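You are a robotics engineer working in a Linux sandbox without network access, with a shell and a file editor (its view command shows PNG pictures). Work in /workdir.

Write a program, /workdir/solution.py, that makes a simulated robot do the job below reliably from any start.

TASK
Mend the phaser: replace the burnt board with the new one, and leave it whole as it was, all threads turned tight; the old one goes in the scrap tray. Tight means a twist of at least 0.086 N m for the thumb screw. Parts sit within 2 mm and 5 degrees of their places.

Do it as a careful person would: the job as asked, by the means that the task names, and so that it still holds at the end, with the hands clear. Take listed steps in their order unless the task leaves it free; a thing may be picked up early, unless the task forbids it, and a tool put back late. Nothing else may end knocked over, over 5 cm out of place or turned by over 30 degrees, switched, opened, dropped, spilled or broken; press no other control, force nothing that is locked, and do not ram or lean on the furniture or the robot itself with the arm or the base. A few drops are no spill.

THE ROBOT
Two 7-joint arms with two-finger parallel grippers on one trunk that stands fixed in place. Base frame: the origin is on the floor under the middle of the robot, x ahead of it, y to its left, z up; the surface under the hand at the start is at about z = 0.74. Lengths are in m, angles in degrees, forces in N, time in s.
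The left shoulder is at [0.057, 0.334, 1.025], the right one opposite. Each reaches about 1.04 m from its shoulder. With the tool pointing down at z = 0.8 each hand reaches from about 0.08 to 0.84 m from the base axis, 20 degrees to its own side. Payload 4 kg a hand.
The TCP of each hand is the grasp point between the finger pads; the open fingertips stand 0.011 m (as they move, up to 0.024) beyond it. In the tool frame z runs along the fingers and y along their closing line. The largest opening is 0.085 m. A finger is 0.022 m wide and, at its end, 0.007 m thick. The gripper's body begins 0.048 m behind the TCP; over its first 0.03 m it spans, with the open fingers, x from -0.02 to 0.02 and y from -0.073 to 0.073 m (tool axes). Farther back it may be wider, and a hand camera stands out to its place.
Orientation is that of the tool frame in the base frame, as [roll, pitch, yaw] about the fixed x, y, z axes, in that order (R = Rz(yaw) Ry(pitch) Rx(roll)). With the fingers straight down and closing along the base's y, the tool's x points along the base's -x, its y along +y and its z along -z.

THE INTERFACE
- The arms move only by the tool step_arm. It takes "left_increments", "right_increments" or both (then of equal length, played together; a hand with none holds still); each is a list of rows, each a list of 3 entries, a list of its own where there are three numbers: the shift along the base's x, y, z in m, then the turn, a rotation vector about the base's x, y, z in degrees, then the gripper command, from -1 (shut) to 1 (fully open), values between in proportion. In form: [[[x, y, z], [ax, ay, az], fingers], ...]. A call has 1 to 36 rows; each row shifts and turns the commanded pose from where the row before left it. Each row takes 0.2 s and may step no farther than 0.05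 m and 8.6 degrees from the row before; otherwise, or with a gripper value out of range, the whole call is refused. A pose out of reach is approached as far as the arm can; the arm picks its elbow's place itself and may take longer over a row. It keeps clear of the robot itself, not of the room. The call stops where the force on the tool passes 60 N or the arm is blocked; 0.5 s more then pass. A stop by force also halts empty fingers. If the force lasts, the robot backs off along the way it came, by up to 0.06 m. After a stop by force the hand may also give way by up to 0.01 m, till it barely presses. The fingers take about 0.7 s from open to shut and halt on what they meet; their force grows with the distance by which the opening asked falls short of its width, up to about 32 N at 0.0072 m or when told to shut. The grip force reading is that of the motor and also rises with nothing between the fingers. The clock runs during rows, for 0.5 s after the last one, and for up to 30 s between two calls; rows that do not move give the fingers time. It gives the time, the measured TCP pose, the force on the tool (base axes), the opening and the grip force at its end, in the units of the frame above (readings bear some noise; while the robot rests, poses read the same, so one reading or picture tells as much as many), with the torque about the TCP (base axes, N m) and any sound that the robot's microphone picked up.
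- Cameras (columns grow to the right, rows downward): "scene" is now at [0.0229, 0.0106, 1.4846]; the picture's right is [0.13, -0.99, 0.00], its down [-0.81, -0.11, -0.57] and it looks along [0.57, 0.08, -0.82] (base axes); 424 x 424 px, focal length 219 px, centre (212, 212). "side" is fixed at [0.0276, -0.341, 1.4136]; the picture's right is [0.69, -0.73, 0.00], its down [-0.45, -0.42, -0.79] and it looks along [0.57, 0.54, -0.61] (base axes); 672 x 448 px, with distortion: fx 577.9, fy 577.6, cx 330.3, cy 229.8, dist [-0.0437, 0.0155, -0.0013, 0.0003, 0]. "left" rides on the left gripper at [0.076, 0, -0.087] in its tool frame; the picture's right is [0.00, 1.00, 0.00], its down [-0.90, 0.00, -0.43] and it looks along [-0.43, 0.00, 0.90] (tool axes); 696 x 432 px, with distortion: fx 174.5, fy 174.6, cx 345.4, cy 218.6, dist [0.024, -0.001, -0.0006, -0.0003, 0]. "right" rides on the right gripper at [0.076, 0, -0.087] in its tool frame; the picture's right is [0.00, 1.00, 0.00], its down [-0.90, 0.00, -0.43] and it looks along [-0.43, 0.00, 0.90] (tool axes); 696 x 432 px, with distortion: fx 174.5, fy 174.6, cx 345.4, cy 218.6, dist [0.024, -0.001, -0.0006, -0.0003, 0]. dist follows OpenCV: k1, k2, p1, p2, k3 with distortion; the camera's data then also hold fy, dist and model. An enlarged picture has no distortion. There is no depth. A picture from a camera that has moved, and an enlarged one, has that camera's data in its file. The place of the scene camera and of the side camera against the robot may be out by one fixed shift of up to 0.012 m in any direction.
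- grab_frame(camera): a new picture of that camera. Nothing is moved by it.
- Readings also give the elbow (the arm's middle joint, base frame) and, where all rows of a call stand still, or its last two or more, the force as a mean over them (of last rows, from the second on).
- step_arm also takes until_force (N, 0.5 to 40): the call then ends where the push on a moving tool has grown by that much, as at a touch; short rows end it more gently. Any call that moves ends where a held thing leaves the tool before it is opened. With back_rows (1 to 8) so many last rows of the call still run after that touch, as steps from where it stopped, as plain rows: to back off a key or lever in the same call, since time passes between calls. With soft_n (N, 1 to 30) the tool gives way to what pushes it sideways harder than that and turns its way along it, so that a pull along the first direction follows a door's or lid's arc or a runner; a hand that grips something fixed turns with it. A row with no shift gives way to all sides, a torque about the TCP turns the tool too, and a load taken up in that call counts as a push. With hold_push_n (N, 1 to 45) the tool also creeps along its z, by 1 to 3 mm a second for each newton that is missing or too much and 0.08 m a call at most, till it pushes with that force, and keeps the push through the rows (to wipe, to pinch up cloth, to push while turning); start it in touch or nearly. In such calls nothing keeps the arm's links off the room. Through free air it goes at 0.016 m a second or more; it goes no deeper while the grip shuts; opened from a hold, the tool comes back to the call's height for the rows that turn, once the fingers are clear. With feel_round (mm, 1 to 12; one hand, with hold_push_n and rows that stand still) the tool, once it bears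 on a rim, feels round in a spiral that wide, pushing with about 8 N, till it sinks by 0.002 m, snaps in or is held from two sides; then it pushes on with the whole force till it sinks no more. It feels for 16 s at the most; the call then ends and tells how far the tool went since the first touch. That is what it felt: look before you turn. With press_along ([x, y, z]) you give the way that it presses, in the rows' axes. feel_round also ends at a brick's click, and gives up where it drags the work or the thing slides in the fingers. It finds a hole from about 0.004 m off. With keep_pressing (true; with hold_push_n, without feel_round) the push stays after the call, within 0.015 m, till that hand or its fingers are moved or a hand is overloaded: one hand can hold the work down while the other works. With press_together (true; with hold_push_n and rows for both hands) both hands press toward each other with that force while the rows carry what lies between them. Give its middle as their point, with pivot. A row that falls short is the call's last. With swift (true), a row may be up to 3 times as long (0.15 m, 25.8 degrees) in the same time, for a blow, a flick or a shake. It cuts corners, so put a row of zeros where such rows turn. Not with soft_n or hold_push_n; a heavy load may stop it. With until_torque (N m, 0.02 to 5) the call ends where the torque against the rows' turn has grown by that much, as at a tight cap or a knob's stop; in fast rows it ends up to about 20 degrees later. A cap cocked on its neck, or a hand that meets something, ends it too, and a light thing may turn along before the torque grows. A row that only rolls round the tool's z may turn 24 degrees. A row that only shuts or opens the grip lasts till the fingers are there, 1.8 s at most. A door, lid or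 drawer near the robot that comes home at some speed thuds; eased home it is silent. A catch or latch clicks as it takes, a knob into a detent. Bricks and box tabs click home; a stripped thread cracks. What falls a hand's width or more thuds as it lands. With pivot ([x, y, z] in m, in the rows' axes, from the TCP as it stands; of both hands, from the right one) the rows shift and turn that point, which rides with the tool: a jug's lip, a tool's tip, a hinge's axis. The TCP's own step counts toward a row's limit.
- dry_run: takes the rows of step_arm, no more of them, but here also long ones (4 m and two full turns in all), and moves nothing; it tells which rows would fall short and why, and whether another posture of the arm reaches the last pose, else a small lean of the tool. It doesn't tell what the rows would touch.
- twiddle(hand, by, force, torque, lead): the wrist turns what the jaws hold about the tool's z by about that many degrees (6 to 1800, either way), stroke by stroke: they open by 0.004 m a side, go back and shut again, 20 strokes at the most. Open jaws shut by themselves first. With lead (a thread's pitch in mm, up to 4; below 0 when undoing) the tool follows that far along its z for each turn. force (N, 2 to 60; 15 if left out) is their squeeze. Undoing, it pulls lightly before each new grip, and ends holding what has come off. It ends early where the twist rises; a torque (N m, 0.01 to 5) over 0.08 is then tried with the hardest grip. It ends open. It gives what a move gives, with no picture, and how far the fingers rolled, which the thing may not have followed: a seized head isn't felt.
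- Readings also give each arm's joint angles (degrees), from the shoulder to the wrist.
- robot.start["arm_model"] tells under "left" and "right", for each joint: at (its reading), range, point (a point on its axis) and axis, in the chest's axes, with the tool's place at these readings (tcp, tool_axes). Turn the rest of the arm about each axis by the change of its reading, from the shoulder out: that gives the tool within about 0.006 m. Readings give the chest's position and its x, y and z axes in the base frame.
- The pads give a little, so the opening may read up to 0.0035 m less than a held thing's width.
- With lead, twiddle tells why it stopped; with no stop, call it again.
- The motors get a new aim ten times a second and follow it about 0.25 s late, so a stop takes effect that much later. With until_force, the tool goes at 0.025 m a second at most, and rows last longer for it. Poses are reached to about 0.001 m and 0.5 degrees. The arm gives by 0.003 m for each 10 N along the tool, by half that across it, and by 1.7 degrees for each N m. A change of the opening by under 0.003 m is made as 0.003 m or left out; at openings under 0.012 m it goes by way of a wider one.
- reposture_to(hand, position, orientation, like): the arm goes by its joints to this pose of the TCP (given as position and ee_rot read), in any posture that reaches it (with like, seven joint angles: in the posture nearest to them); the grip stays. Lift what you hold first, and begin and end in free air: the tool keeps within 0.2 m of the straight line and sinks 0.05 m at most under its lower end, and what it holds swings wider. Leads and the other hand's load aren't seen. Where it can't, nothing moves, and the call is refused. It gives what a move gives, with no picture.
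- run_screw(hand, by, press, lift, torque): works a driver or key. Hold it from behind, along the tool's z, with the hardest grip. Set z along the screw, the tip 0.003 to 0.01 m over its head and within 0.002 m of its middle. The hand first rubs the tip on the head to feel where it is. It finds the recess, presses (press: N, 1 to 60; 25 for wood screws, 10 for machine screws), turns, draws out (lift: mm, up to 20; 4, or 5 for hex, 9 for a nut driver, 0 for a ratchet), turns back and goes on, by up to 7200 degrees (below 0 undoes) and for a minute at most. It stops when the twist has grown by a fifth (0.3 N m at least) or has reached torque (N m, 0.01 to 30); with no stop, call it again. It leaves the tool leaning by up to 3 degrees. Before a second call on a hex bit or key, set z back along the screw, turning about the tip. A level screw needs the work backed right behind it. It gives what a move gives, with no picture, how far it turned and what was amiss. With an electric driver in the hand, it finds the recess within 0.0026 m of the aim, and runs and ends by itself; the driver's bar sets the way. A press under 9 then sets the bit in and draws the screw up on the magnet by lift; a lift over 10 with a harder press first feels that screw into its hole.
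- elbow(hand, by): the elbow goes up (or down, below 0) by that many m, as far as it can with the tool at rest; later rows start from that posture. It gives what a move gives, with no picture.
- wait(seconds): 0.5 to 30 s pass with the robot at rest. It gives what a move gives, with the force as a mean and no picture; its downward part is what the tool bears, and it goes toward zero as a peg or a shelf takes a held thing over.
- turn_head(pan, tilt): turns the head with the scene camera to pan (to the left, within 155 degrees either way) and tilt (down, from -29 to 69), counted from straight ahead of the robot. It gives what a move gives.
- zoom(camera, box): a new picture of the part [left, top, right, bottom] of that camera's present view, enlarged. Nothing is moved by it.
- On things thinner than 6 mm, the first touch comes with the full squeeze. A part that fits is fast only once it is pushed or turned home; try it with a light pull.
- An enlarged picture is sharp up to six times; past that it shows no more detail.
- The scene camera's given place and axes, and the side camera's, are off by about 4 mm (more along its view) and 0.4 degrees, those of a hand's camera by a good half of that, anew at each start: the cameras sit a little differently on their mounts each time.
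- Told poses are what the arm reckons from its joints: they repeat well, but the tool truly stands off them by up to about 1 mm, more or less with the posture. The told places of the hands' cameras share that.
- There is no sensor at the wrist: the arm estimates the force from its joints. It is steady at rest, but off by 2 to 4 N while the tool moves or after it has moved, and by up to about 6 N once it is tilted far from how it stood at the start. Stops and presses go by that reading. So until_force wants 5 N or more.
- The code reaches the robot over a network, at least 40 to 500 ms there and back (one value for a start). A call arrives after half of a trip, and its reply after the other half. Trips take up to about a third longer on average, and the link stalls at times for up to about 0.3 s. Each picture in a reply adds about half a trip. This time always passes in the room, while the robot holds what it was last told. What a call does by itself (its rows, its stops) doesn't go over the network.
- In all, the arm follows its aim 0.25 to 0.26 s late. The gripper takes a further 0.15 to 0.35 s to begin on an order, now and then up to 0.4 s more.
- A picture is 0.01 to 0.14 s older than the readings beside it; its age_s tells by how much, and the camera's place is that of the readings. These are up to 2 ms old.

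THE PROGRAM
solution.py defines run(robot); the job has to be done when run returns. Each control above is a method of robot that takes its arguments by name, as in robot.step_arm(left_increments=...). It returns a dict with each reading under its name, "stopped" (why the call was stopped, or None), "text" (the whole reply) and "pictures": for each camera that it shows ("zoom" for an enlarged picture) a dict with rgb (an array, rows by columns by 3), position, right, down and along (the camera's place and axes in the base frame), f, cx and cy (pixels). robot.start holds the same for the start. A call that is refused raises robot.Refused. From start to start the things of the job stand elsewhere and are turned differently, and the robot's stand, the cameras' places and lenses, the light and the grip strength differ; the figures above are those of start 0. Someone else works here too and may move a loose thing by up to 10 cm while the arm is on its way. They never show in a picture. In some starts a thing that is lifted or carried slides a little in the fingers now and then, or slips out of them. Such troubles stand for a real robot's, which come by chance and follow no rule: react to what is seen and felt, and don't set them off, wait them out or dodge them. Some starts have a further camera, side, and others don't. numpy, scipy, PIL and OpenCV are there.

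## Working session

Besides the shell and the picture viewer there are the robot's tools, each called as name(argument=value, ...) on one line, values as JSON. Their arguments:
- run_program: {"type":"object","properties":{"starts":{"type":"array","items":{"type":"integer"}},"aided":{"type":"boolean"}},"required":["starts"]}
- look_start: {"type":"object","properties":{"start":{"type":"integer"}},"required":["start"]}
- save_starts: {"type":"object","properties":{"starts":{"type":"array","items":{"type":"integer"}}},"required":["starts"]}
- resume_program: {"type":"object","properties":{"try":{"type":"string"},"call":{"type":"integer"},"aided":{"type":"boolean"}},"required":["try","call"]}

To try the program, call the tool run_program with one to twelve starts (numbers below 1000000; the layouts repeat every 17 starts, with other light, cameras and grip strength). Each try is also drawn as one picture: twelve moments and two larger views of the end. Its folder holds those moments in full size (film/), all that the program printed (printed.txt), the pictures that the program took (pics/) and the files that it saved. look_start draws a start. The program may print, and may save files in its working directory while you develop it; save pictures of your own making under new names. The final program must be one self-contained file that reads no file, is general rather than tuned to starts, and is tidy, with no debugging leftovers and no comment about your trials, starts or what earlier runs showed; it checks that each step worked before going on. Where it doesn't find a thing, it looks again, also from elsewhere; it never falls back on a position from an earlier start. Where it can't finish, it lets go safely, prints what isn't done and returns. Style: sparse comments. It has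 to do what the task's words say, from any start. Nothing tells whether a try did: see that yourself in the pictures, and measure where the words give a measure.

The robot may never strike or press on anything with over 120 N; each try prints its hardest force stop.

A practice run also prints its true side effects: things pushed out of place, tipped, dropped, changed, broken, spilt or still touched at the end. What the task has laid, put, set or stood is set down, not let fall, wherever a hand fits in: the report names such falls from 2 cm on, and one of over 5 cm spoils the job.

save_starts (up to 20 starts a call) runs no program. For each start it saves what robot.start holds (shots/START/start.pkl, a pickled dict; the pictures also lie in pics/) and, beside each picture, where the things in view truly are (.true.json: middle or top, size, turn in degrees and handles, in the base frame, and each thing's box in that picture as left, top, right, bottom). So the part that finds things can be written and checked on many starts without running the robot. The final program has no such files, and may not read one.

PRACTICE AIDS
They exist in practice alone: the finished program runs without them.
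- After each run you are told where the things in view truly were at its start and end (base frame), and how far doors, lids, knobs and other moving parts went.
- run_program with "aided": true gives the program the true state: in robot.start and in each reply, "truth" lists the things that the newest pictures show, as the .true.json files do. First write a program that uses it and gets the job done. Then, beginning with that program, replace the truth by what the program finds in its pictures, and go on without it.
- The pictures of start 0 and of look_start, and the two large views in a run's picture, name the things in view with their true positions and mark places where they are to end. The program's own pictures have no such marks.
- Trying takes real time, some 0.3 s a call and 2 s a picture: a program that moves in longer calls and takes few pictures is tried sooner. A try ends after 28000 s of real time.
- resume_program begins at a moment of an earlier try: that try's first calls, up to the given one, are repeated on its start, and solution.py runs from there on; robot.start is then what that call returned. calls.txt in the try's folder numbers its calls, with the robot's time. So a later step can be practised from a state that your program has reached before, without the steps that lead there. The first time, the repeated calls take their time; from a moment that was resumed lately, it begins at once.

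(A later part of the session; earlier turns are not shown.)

View /workdir/m1.png

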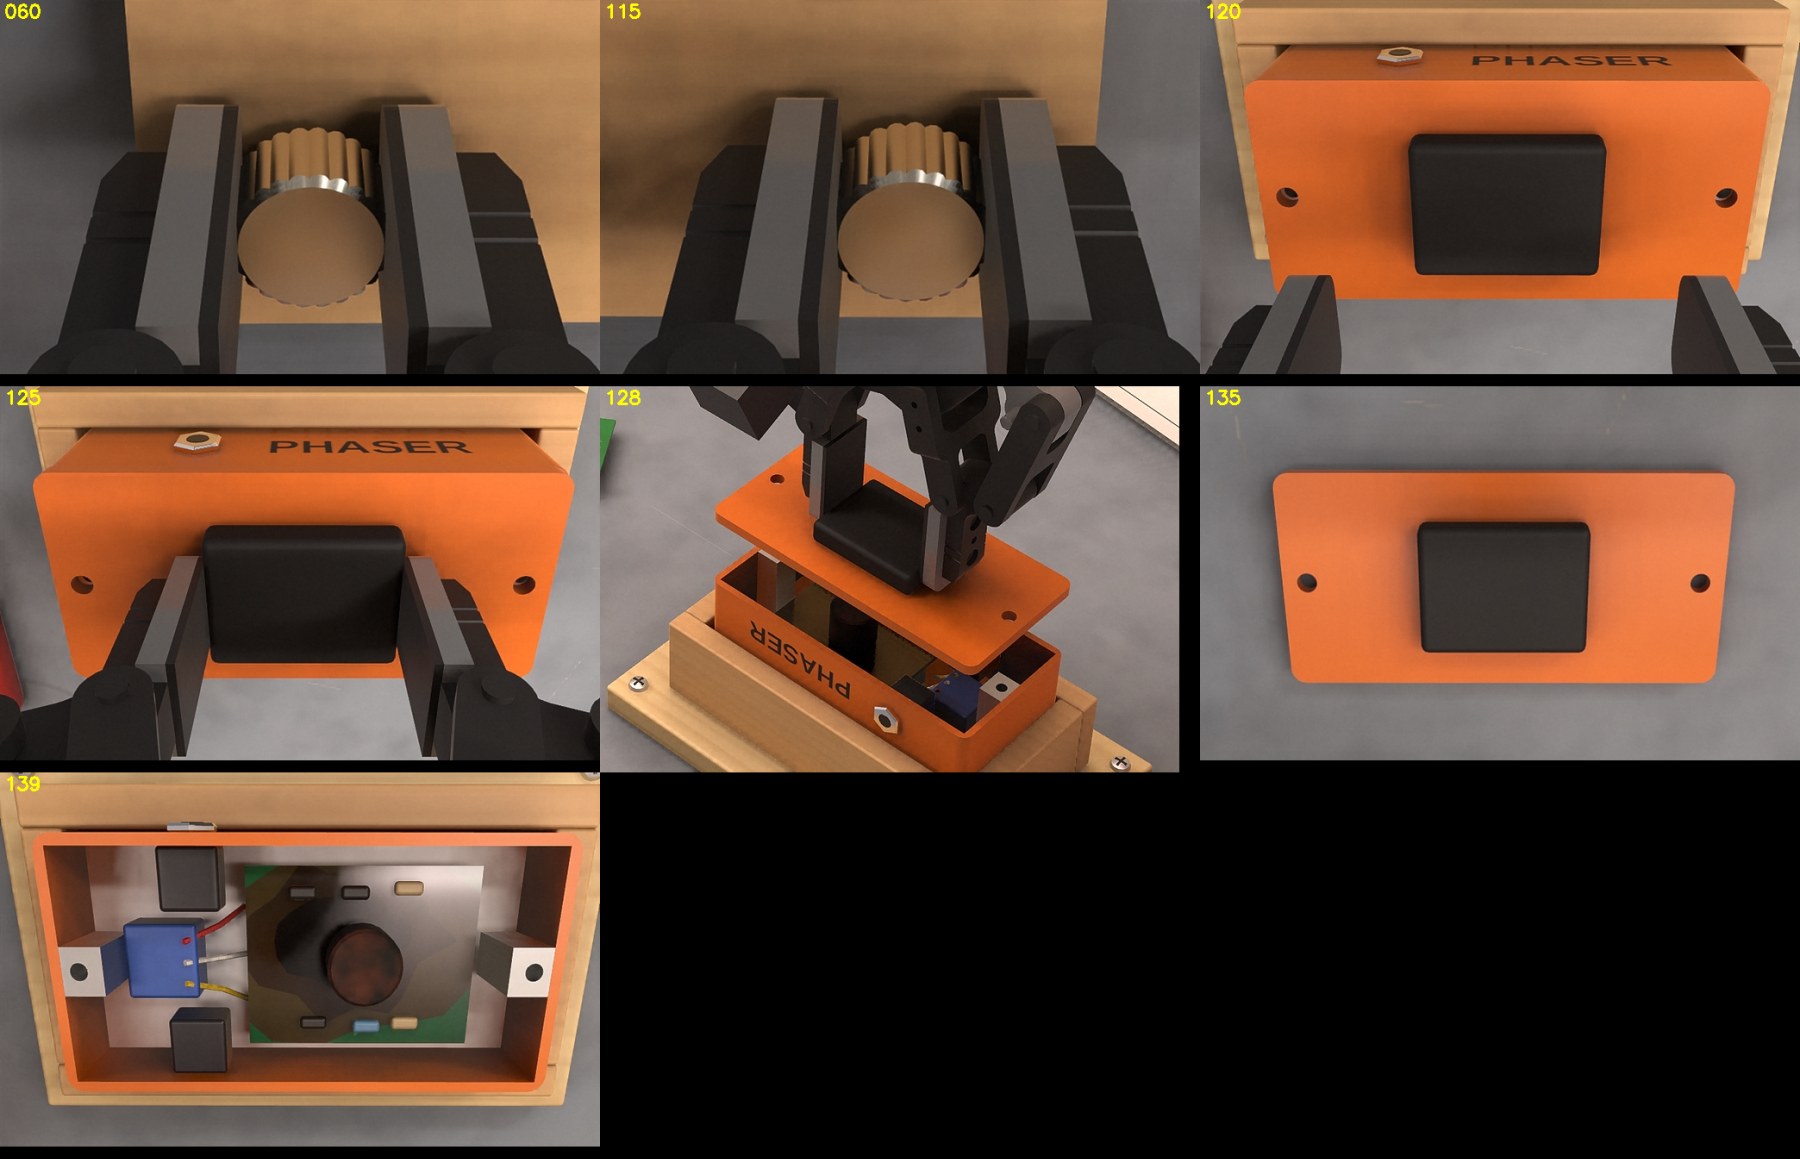

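View /workdir/m2.png

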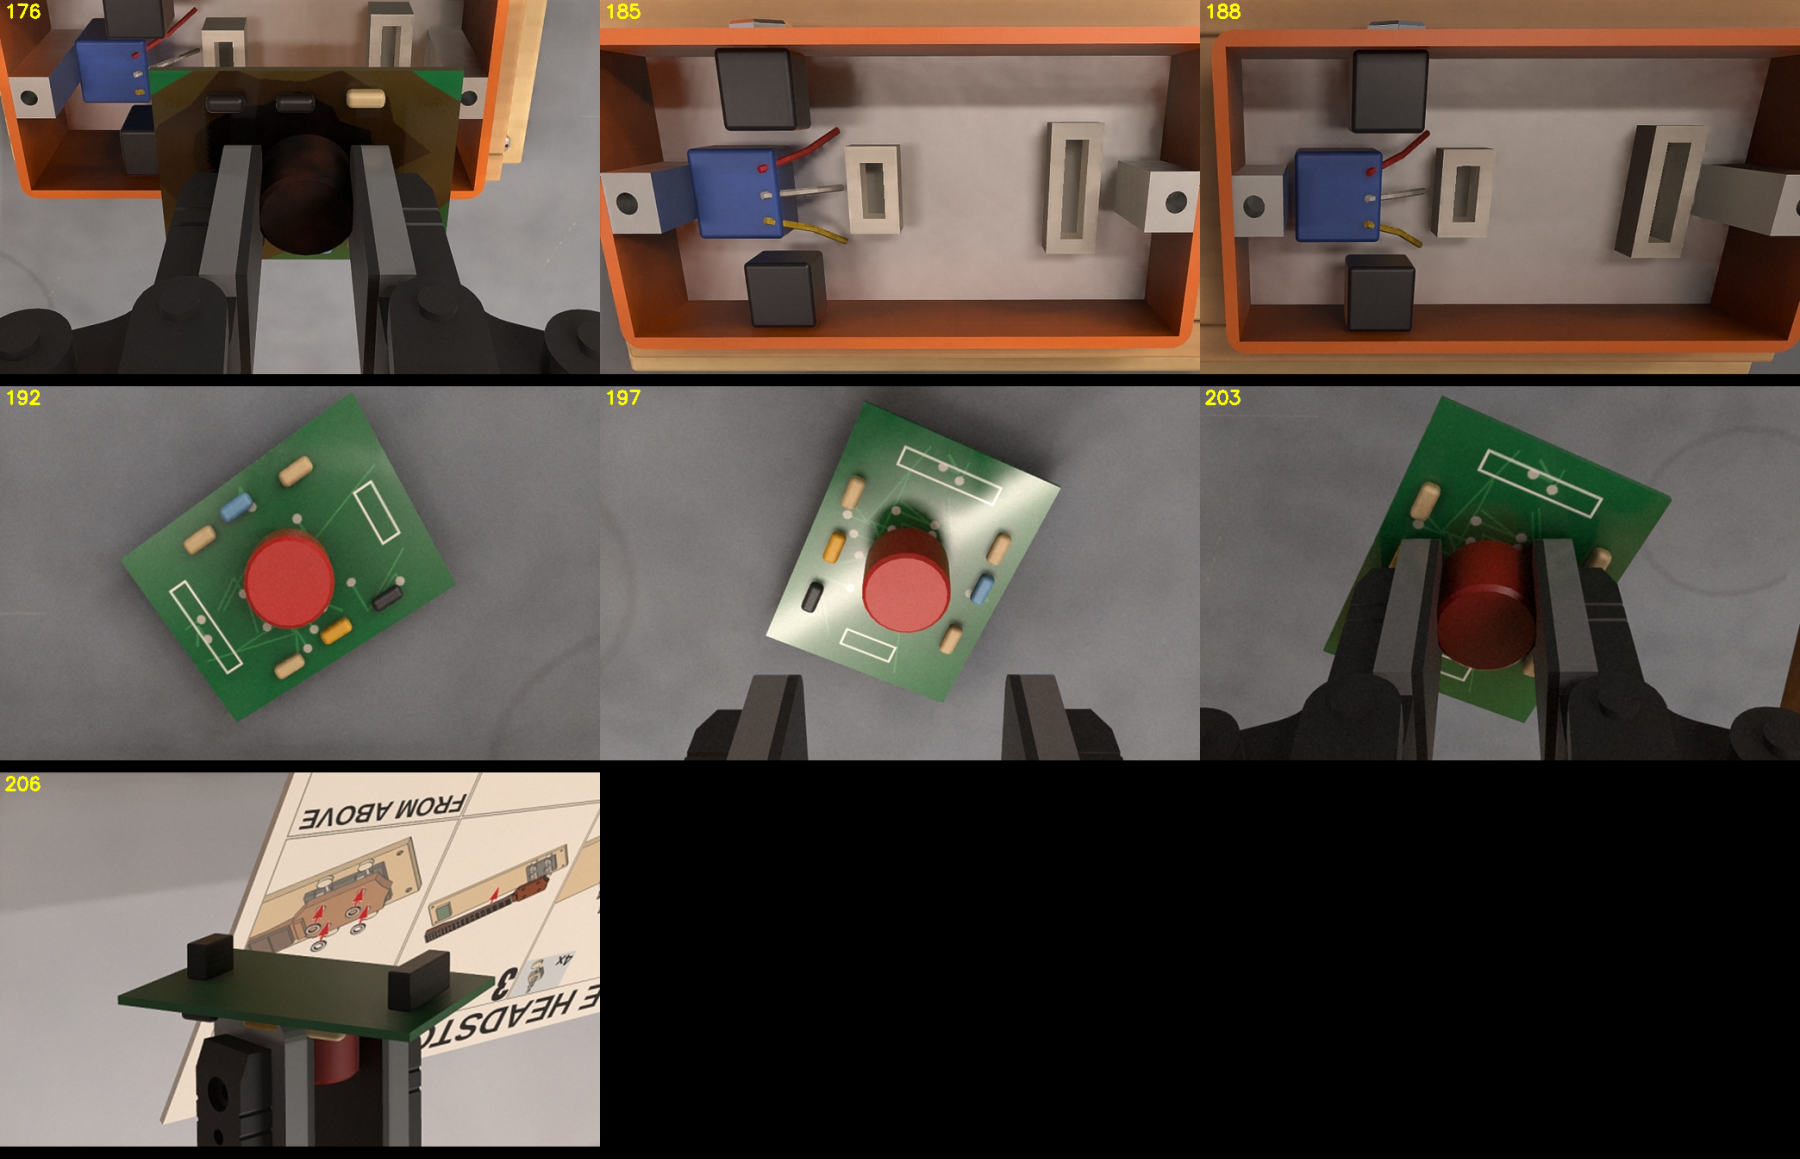

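View /workdir/m3.png

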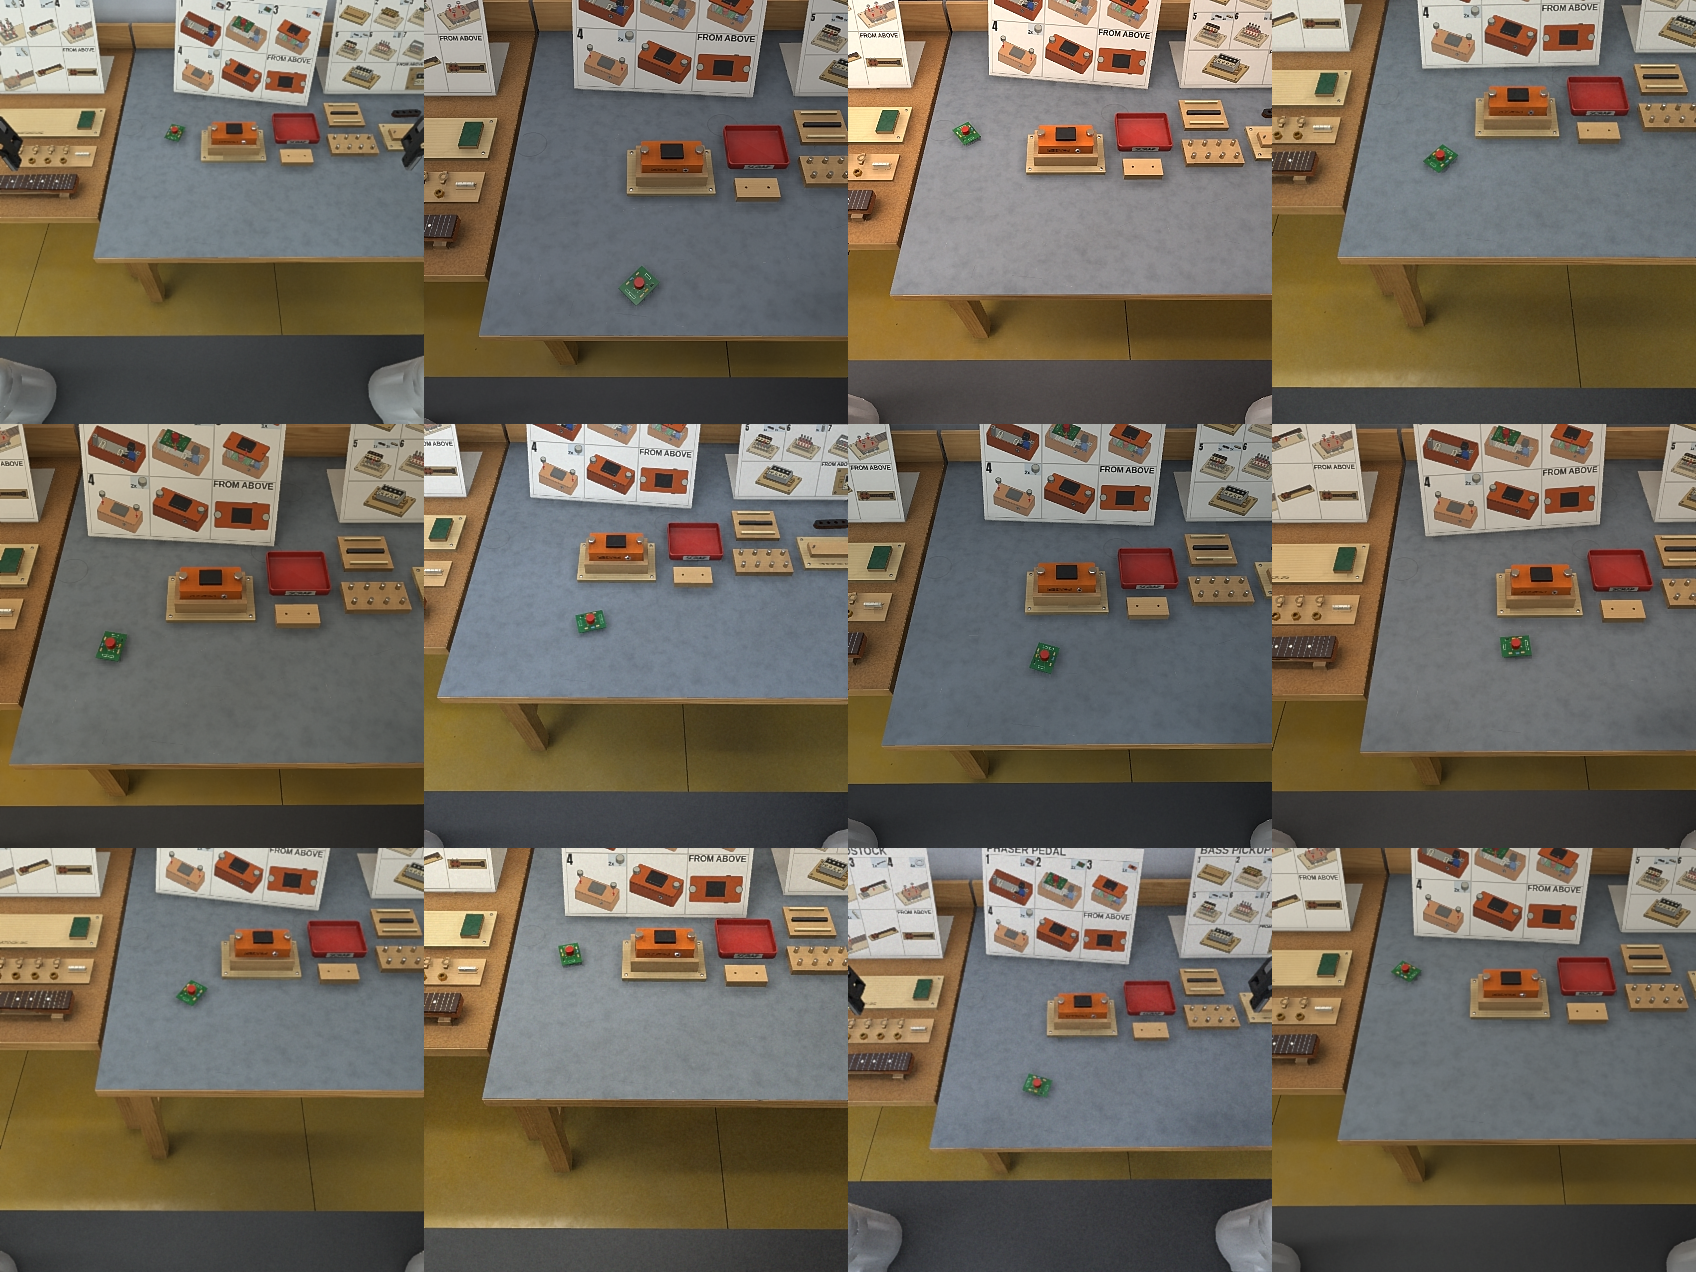

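```bash
cd /workdir; python - <<'E'
import pickle,json
d=pickle.load(open('shots/0/start.pkl','rb'))
print(d.keys())
print(json.dumps(d['arm_model'])[:2500])
print({k:(v if k!='rgb' else v.shape) for k,v in d['pictures']['right'].items()})
E
cat runs/018_start1/pics/013_zoom.json; cat runs/018_start1/pics/012_left.json; ls runs/018_start1; grep -h "|" runs/01[3-7]*/printed.txt | cut -c1-250 | sort | uniq -c | sort -rn | head -40
```

```text
dict_keys(['stopped', 'text', 'clock', 'left_position', 'left_ee_rot', 'left_wrist_force', 'left_moment', 'left_width', 'left_grasp_force', 'left_joint angles', 'left_elbow', 'right_position', 'right_ee_rot', 'right_wrist_force', 'right_moment', 'right_width', 'right_grasp_force', 'right_joint angles', 'right_elbow', 'chest position', 'chest axes', 'head pan, tilt', 'pictures', 'arm_model'])
{"left": {"at": [-37.75, 33.76, -76.12, 88.95, 32.92, 83.22, 139.91], "range": [[-175.0, 175.0], [-126.0, 126.0], [-175.0, 175.0], [2.0, 145.0], [-175.0, 175.0], [-117.0, 117.0], [-175.0, 175.0]], "point": [[0.06, 0.33, -0.1284], [0.0567, 0.3342, 0.0], [0.1453, 0.4109, 0.1749], [0.2346, 0.4781, 0.3532], [0.3898, 0.3405, 0.3321], [0.4702, 0.2727, 0.3196], [0.4701, 0.2726, 0.1521]], "axis": [[0.0, 0.0, -1.0], [-0.6122, 0.7907, 0.0], [0.4394, 0.3403, 0.8313], [0.4912, 0.6838, -0.5395], [0.76, -0.6391, -0.1181], [0.6436, 0.7653, 0.0001], [0.0001, 0.0001, -1.0]], "slides": [false, false, false, false, false, false, false], "tcp": [0.4701, 0.2726, 0.0101], "tool_axes": [[-1.0, -0.0005, -0.0001], [-0.0005, 1.0, 0.0001], [0.0001, 0.0001, -1.0]]}, "right": {"at": [-0.8, 30.84, -37.11, 75.2, 18.31, 79.84, 144.49], "range": [[-175.0, 175.0], [-126.0, 126.0], [-175.0, 175.0], [2.0, 145.0], [-175.0, 175.0], [-117.0, 117.0], [-175.0, 175.0]], "point": [[0.06,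 -0.33, -0.1284], [0.0599, -0.3354, 0.0], [0.1677, -0.3432, 0.1806], [0.2723, -0.3396, 0.3632], [0.436, -0.2152, 0.3285], [0.5208, -0.1544, 0.3099], [0.5207, -0.1543, 0.1424]], "axis": [[0.0, 0.0, 1.0], [0.0139, 0.9999, 0.0], [-0.5126, 0.0071, -0.8586], [-0.5069, 0.8046, 0.3093], [-0.8009, -0.5723, 0.176], [-0.5814, 0.8136, 0.0], [-0.0003, -0.0003, 1.0]], "slides": [false, false, false, false, false, false, false], "tcp": [0.5208, -0.1542, 0.0004], "tool_axes": [[-1.0, -0.0007, -0.0003], [-0.0007, 1.0, 0.0003], [0.0003, 0.0003, -1.0]]}}
{'position': array([ 0.4453, -0.1541,  1.1123]), 'right': array([-0.0016,  1.    , -0.0016]), 'down': array([0.9019, 0.0021, 0.4319]), 'along': array([ 4.319e-01, -8.000e-04, -9.019e-01]), 'f': 174.5, 'cx': 345.4, 'cy': 218.6, 'fy': 174.6, 'dist': array([ 0.024 , -0.001 , -0.0006, -0.0003,  0.    ]), 'model': 'radial', 'age_s': 0.038, 'rgb': (432, 696, 3)}
{"position": [0.624, 0.1031, 0.967], "right": [-0.0016, 1.0, -0.0006], "down": [0.9017, 0.0016, 0.4324], "along": [0.4324, 0.0001, -0.9017], "f": 1086.9, "cx": 344.1, "cy": 335.4, "age_s": 0.04}{"position": [0.6241, 0.1031, 0.9669], "right": [-0.0017, 1.0, -0.0002], "down": [0.9018, 0.0015, 0.4322], "along": [0.4322, 0.0005, -0.9018], "f": 174.5, "cx": 345.4, "cy": 218.6, "fy": 174.6, "dist": [0.024, -0.001, -0.0006, -0.0003, 0], "model": "radial", "age_s": 0.039}calls.txt
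film
film.png
pics
printed.txt
solution.py
      9      | strokes: 2
      7      | stopped: the twist at the wrist rose to the torque asked for
      5      | fingers rolled: 2.0
      4      | stopped in row 7 (left hand): the force on the tool changed by as much as was asked; the commanded pose now lies on the row's line, as far along as the tool got
      3      | stopped in row 7 (right hand): the force on the tool changed by as much as was asked; the commanded pose now lies on the row's line, as far along as the tool got
      3      | fingers rolled: 90.0
      2      | strokes: 6
      2      | stopped in row 6 (left hand): the force on the tool changed by as much as was asked; the commanded pose now lies on the row's line, as far along as the tool got
      1      | strokes: 4
      1      | stopped in row 11 (right hand): the force on the tool changed by as much as was asked; the commanded pose now lies on the row's line, as far along as the tool got
      1      | fingers rolled: 920.0
      1      | fingers rolled: 29.0
      1      | fingers rolled: 219.0
      1      | fingers rolled: 1030.0
```

```bash
mkdir -p /workdir/src && cd /workdir && cat > src/a_head.py <<'E'
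"""Mend the phaser: open it, swap the burnt board for the new one, close it and tighten both thumb screws."""
import cv2
import numpy as np
from scipy.optimize import least_squares
from scipy.spatial.transform import Rotation as Rot

TABLE = 0.74
UP = np.array([0.0, 0.0, 1.0])
DOWN = Rot.from_euler('xyz', [180, 0, 180], degrees=True)
WRIST = 0.3095  # from the TCP back to the wrist's centre
REACH = 0.726   # from the shoulder to the wrist's centre, with the elbow still bent


class Stuck(Exception):
    """The job can't go on."""


class Lost(Exception):
    """The held thing has left the fingers."""


def turned(yaw):
    c, s = np.cos(np.radians(yaw)), np.sin(np.radians(yaw))
    return np.array([[c, -s], [s, c]])


def wrap(angle, period=360.0):
    return (angle + period / 2) % period - period / 2


def at(xy, z):
    return np.array([xy[0], xy[1], z])


def attitude(yaw, lean=(0, 0)):
    """The tool pointing down, turned by yaw, then leant by a level rotation vector."""
    return Rot.from_rotvec([lean[0], lean[1], 0], degrees=True) * Rot.from_euler('z', yaw, degrees=True) * DOWN


class View:
    """One picture with its camera."""

    def __init__(self, picture, shift=(0, 0, 0)):
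        self.rgb = picture['rgb']
        self.position = np.array(picture['position'], float) + shift
        self.axes = np.array([picture['right'], picture['down'], picture['along']], float)
        self.focal = np.array([picture['f'], picture.get('fy', picture['f'])], float)
        self.centre = np.array([picture['cx'], picture['cy']], float)
        self.dist = picture.get('dist')
        self.tool = None

    def project(self, points):
        local = (np.asarray(points) - self.position) @ self.axes.T
        xy = local[..., :2] / np.maximum(local[..., 2:], 1e-3)
        if self.dist is not None:
            r2 = np.minimum((xy ** 2).sum(-1, keepdims=True), 9)
            xy = xy * (1 + self.dist[0] * r2 + self.dist[1] * r2 ** 2)
        return xy * self.focal + self.centre

    def box(self, point, half):
        """The part of the picture that shows this much round a point."""
        height, width = self.rgb.shape[:2]
        u, v = self.project(point)
        across = half * self.focal[0] / ((point - self.position) @ self.axes[2])
        across = int(np.clip(across, width / 12, width / 2 - 1))
        tall = int(round(across * height / width))
        u, v = int(np.clip(u, across, width - across)), int(np.clip(v, tall, height - tall))
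        return [u - across, v - tall, u + across, v + tall]
E
cat > src/c_hand.py <<'E'


class Hand:
    """One arm: keeps the commanded pose, moves, grips and takes pictures."""

    def __init__(self, robot, side):
        self.robot, self.side = robot, side
        self.sign = 1 if side == 'left' else -1
        self.shoulder = np.array([0.06, 0.335 * self.sign, 1.025])
        self.camera_shift = np.zeros(3)
        self.calibrated = False
        self.holding = None
        self.yaw, self.lean = 0.0, np.zeros(2)
        self.read(robot.wait(seconds=0.5))
        self.opening = self.width
        self.sync()
        self.wide = View(robot.grab_frame(camera=side)['pictures'][side])
        self.mount = self.rot.inv().apply(self.wide.position - self.pos), self.rot.inv().apply(self.wide.axes)

    def read(self, reply):
        self.reply = reply
        self.pos = np.array(reply[self.side + '_position'])
        self.rot = Rot.from_euler('xyz', reply[self.side + '_ee_rot'], degrees=True)
        self.width = reply[self.side + '_width']
        self.force = np.array(reply[self.side + '_wrist_force'])
        return reply

    def sync(self):
        """Take the measured pose for the commanded one."""
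        self.aim, self.aim_rot = self.pos.copy(), self.rot
        tilt = np.cross(-UP, self.rot.apply(UP))[:2]
        self.lean = tilt * np.degrees(np.arcsin(min(np.linalg.norm(tilt), 1))) / max(np.linalg.norm(tilt), 1e-9)
        rest = Rot.from_rotvec([*-self.lean, 0], degrees=True) * self.rot * DOWN.inv()
        self.yaw += wrap(rest.as_rotvec(degrees=True)[2] - self.yaw)

    def yaw_for(self, yaw, period=360.0):
        """The smallest equivalent of this yaw that the wrist can roll to, or None."""
        options = [y for y in wrap(yaw, period) + period * np.arange(-2, 3) if -15 <= y * self.sign <= 280]
        return min(options, key=abs, default=None)

    def reaches(self, point, lean=(0, 0)):
        return np.linalg.norm(point - WRIST * attitude(0, lean).apply(UP) - self.shoulder) <= REACH

    def lean_for(self, point, axis=None):
        """The least lean, about a given level axis or the best one, that brings a point within reach."""
        away = (point - self.shoulder)[:2]
        best = np.array([away[1], -away[0]]) / np.linalg.norm(away)
        axis = best if axis is None else axis * np.sign(axis @ best)
        return next((angle * axis for angle in np.arange(0, 45, 0.25) if self.reaches(point, angle * axis)), 45 * axis)

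    def row(self, point=None, rot=None):
        """The row that takes the commanded pose there."""
        shift = np.zeros(3) if point is None else np.round(point - self.aim, 4)
        turn = np.zeros(3) if rot is None else np.round((rot * self.aim_rot.inv()).as_rotvec(degrees=True), 1)
        self.aim, self.aim_rot = self.aim + shift, Rot.from_rotvec(turn, degrees=True) * self.aim_rot
        return [shift.tolist(), turn.tolist(), float(np.clip(self.opening / 0.0425 - 1, -1, 1))]

    def rows(self, point=None, yaw=None, lean=None, step=0.03, turn=8.0):
        start, yaw0, lean0 = self.aim.copy(), self.yaw, self.lean
        point = start if point is None else np.asarray(point, float)
        self.yaw = yaw0 if yaw is None else yaw
        self.lean = lean0 if lean is None else np.asarray(lean, float)
        angle = abs(self.yaw - yaw0) + np.linalg.norm(self.lean - lean0)
        count = max(1, int(np.ceil(max(np.linalg.norm(point - start) / step, angle / turn))))
        return [self.row(start + t * (point - start), attitude(yaw0 + t * (self.yaw - yaw0), lean0 + t * (self.lean - lean0)))
                for t in np.arange(1, count + 1) / count]

    def play(self, rows, **options):
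        """Run rows; tells whether they were stopped."""
        yaw = self.yaw - sum(row[1][2] for row in rows)
        for first in range(0, len(rows), 36):
            part = rows[first:first + 36]
            stopped = self.read(self.robot.step_arm(**{self.side + '_increments': part}, **options))['stopped']
            if stopped or 'hold_push_n' in options:
                self.yaw = yaw + sum(row[1][2] for row in part) / 2
                self.sync()
            yaw += sum(row[1][2] for row in part)
            if self.holding and self.opening == 0 and self.width < 0.003:
                self.holding = None
                raise Lost()
            if stopped:
                return True
        return False

    def move(self, point=None, yaw=None, lean=None, **pace):
        if self.play(self.rows(point, yaw, lean, **pace)):
            raise Stuck(f'the {self.side} arm was stopped: {self.reply["stopped"]}')

    def roll(self, yaw):
        if abs(yaw - self.yaw) > 0.5:
            self.move(yaw=yaw, turn=23.5)

    def grip(self, opening):
        self.opening = opening
        self.play([self.row()])

    def look(self, point=None, half=None):
        """A picture from the hand's camera, enlarged round a point if one is given."""
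        if point is None:
            picture = self.robot.grab_frame(camera=self.side)['pictures'][self.side]
        else:
            self.wide.position, self.wide.axes = self.pos + self.rot.apply(self.mount[0]), self.rot.apply(self.mount[1])
            picture = self.robot.zoom(camera=self.side, box=self.wide.box(point, half))['pictures']['zoom']
        view = View(picture, self.rot.apply(self.camera_shift))
        view.tool = self.pos, self.rot, self.width
        return view
E
cat > dev/data1.py <<'E'

import pickle
def truth(r, name):
    t = r.get('truth', [])
    if isinstance(t, dict): t = t['things']
    return [x for x in t if x['name'] == name]
def run(robot):
    L=Hand(robot,'left'); R=Hand(robot,'right'); out={}
    P=np.array(truth(robot.start,'back plate')[0]['centre'])
    for h in (L,R): h.move([0.36,0.36*h.sign,1.05])
    robot.turn_head(pan=0,tilt=48)
    r=robot.grab_frame(camera='scene'); w=View(r['pictures']['scene']); out['truth']=r['truth']
    out['scene']=r['pictures']['scene']
    out['scenez']=robot.zoom(camera='scene',box=w.box(np.array([0.55,0,TABLE]),0.42))['pictures']['zoom']
    out['scenez2']=robot.zoom(camera='scene',box=w.box(P,0.25))['pictures']['zoom']
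    def keep(tag,v):
        out[tag]=dict(rgb=v.rgb,position=v.position,right=v.axes[0],down=v.axes[1],along=v.axes[2],f=v.focal[0],fy=v.focal[1],cx=v.centre[0],cy=v.centre[1],dist=v.dist,tool=(v.tool[0],v.tool[1].as_quat(),v.tool[2]))
    def hover(h,p):
        h.move(p,lean=h.lean_for(p)); print(p.round(3),h.lean.round(1),((h.pos-p)*1000).round(1),[round(x) for x in h.reply[h.side+'_joint angles']])
    hover(R,at(P,0.91))
    keep('ped_w',R.look()); keep('ped0',R.look(at(P,0.811),0.075))
    R.roll(-180); keep('ped180',R.look(at(P,0.811),0.075)); R.roll(0)
    S=at(P+[0,-0.0525,0],0.875); R.opening=0.03
    hover(R,S); keep('scr0',R.look(at(S,0.82),0.04))
    B=P+[-0.045,-0.17,0]
    hover(R,at(B,0.875)); keep('blk_w',R.look()); keep('blk',R.look(at(B,0.758),0.07))
    hover(R,at(B,0.83)); keep('blk2',R.look(at(B,0.758),0.06))
    T=P+[0.062,-0.183,0]
    hover(R,at(T,0.87)); keep('tray',R.look(at(T,0.75),0.12))
    pickle.dump(out,open('data.pkl','wb'))
E
cat src/a_head.py src/c_hand.py dev/data1.py > solution.py; python -c "
import solution as s,numpy as np
print(s.attitude(0,(0,-5)).apply(s.UP), s.attitude(0,(5,0)).apply(s.UP))
"
```

```text
[ 8.71557427e-02  1.22464680e-16 -9.96194698e-01] [ 1.54074396e-32  8.71557427e-02 -9.96194698e-01]
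```

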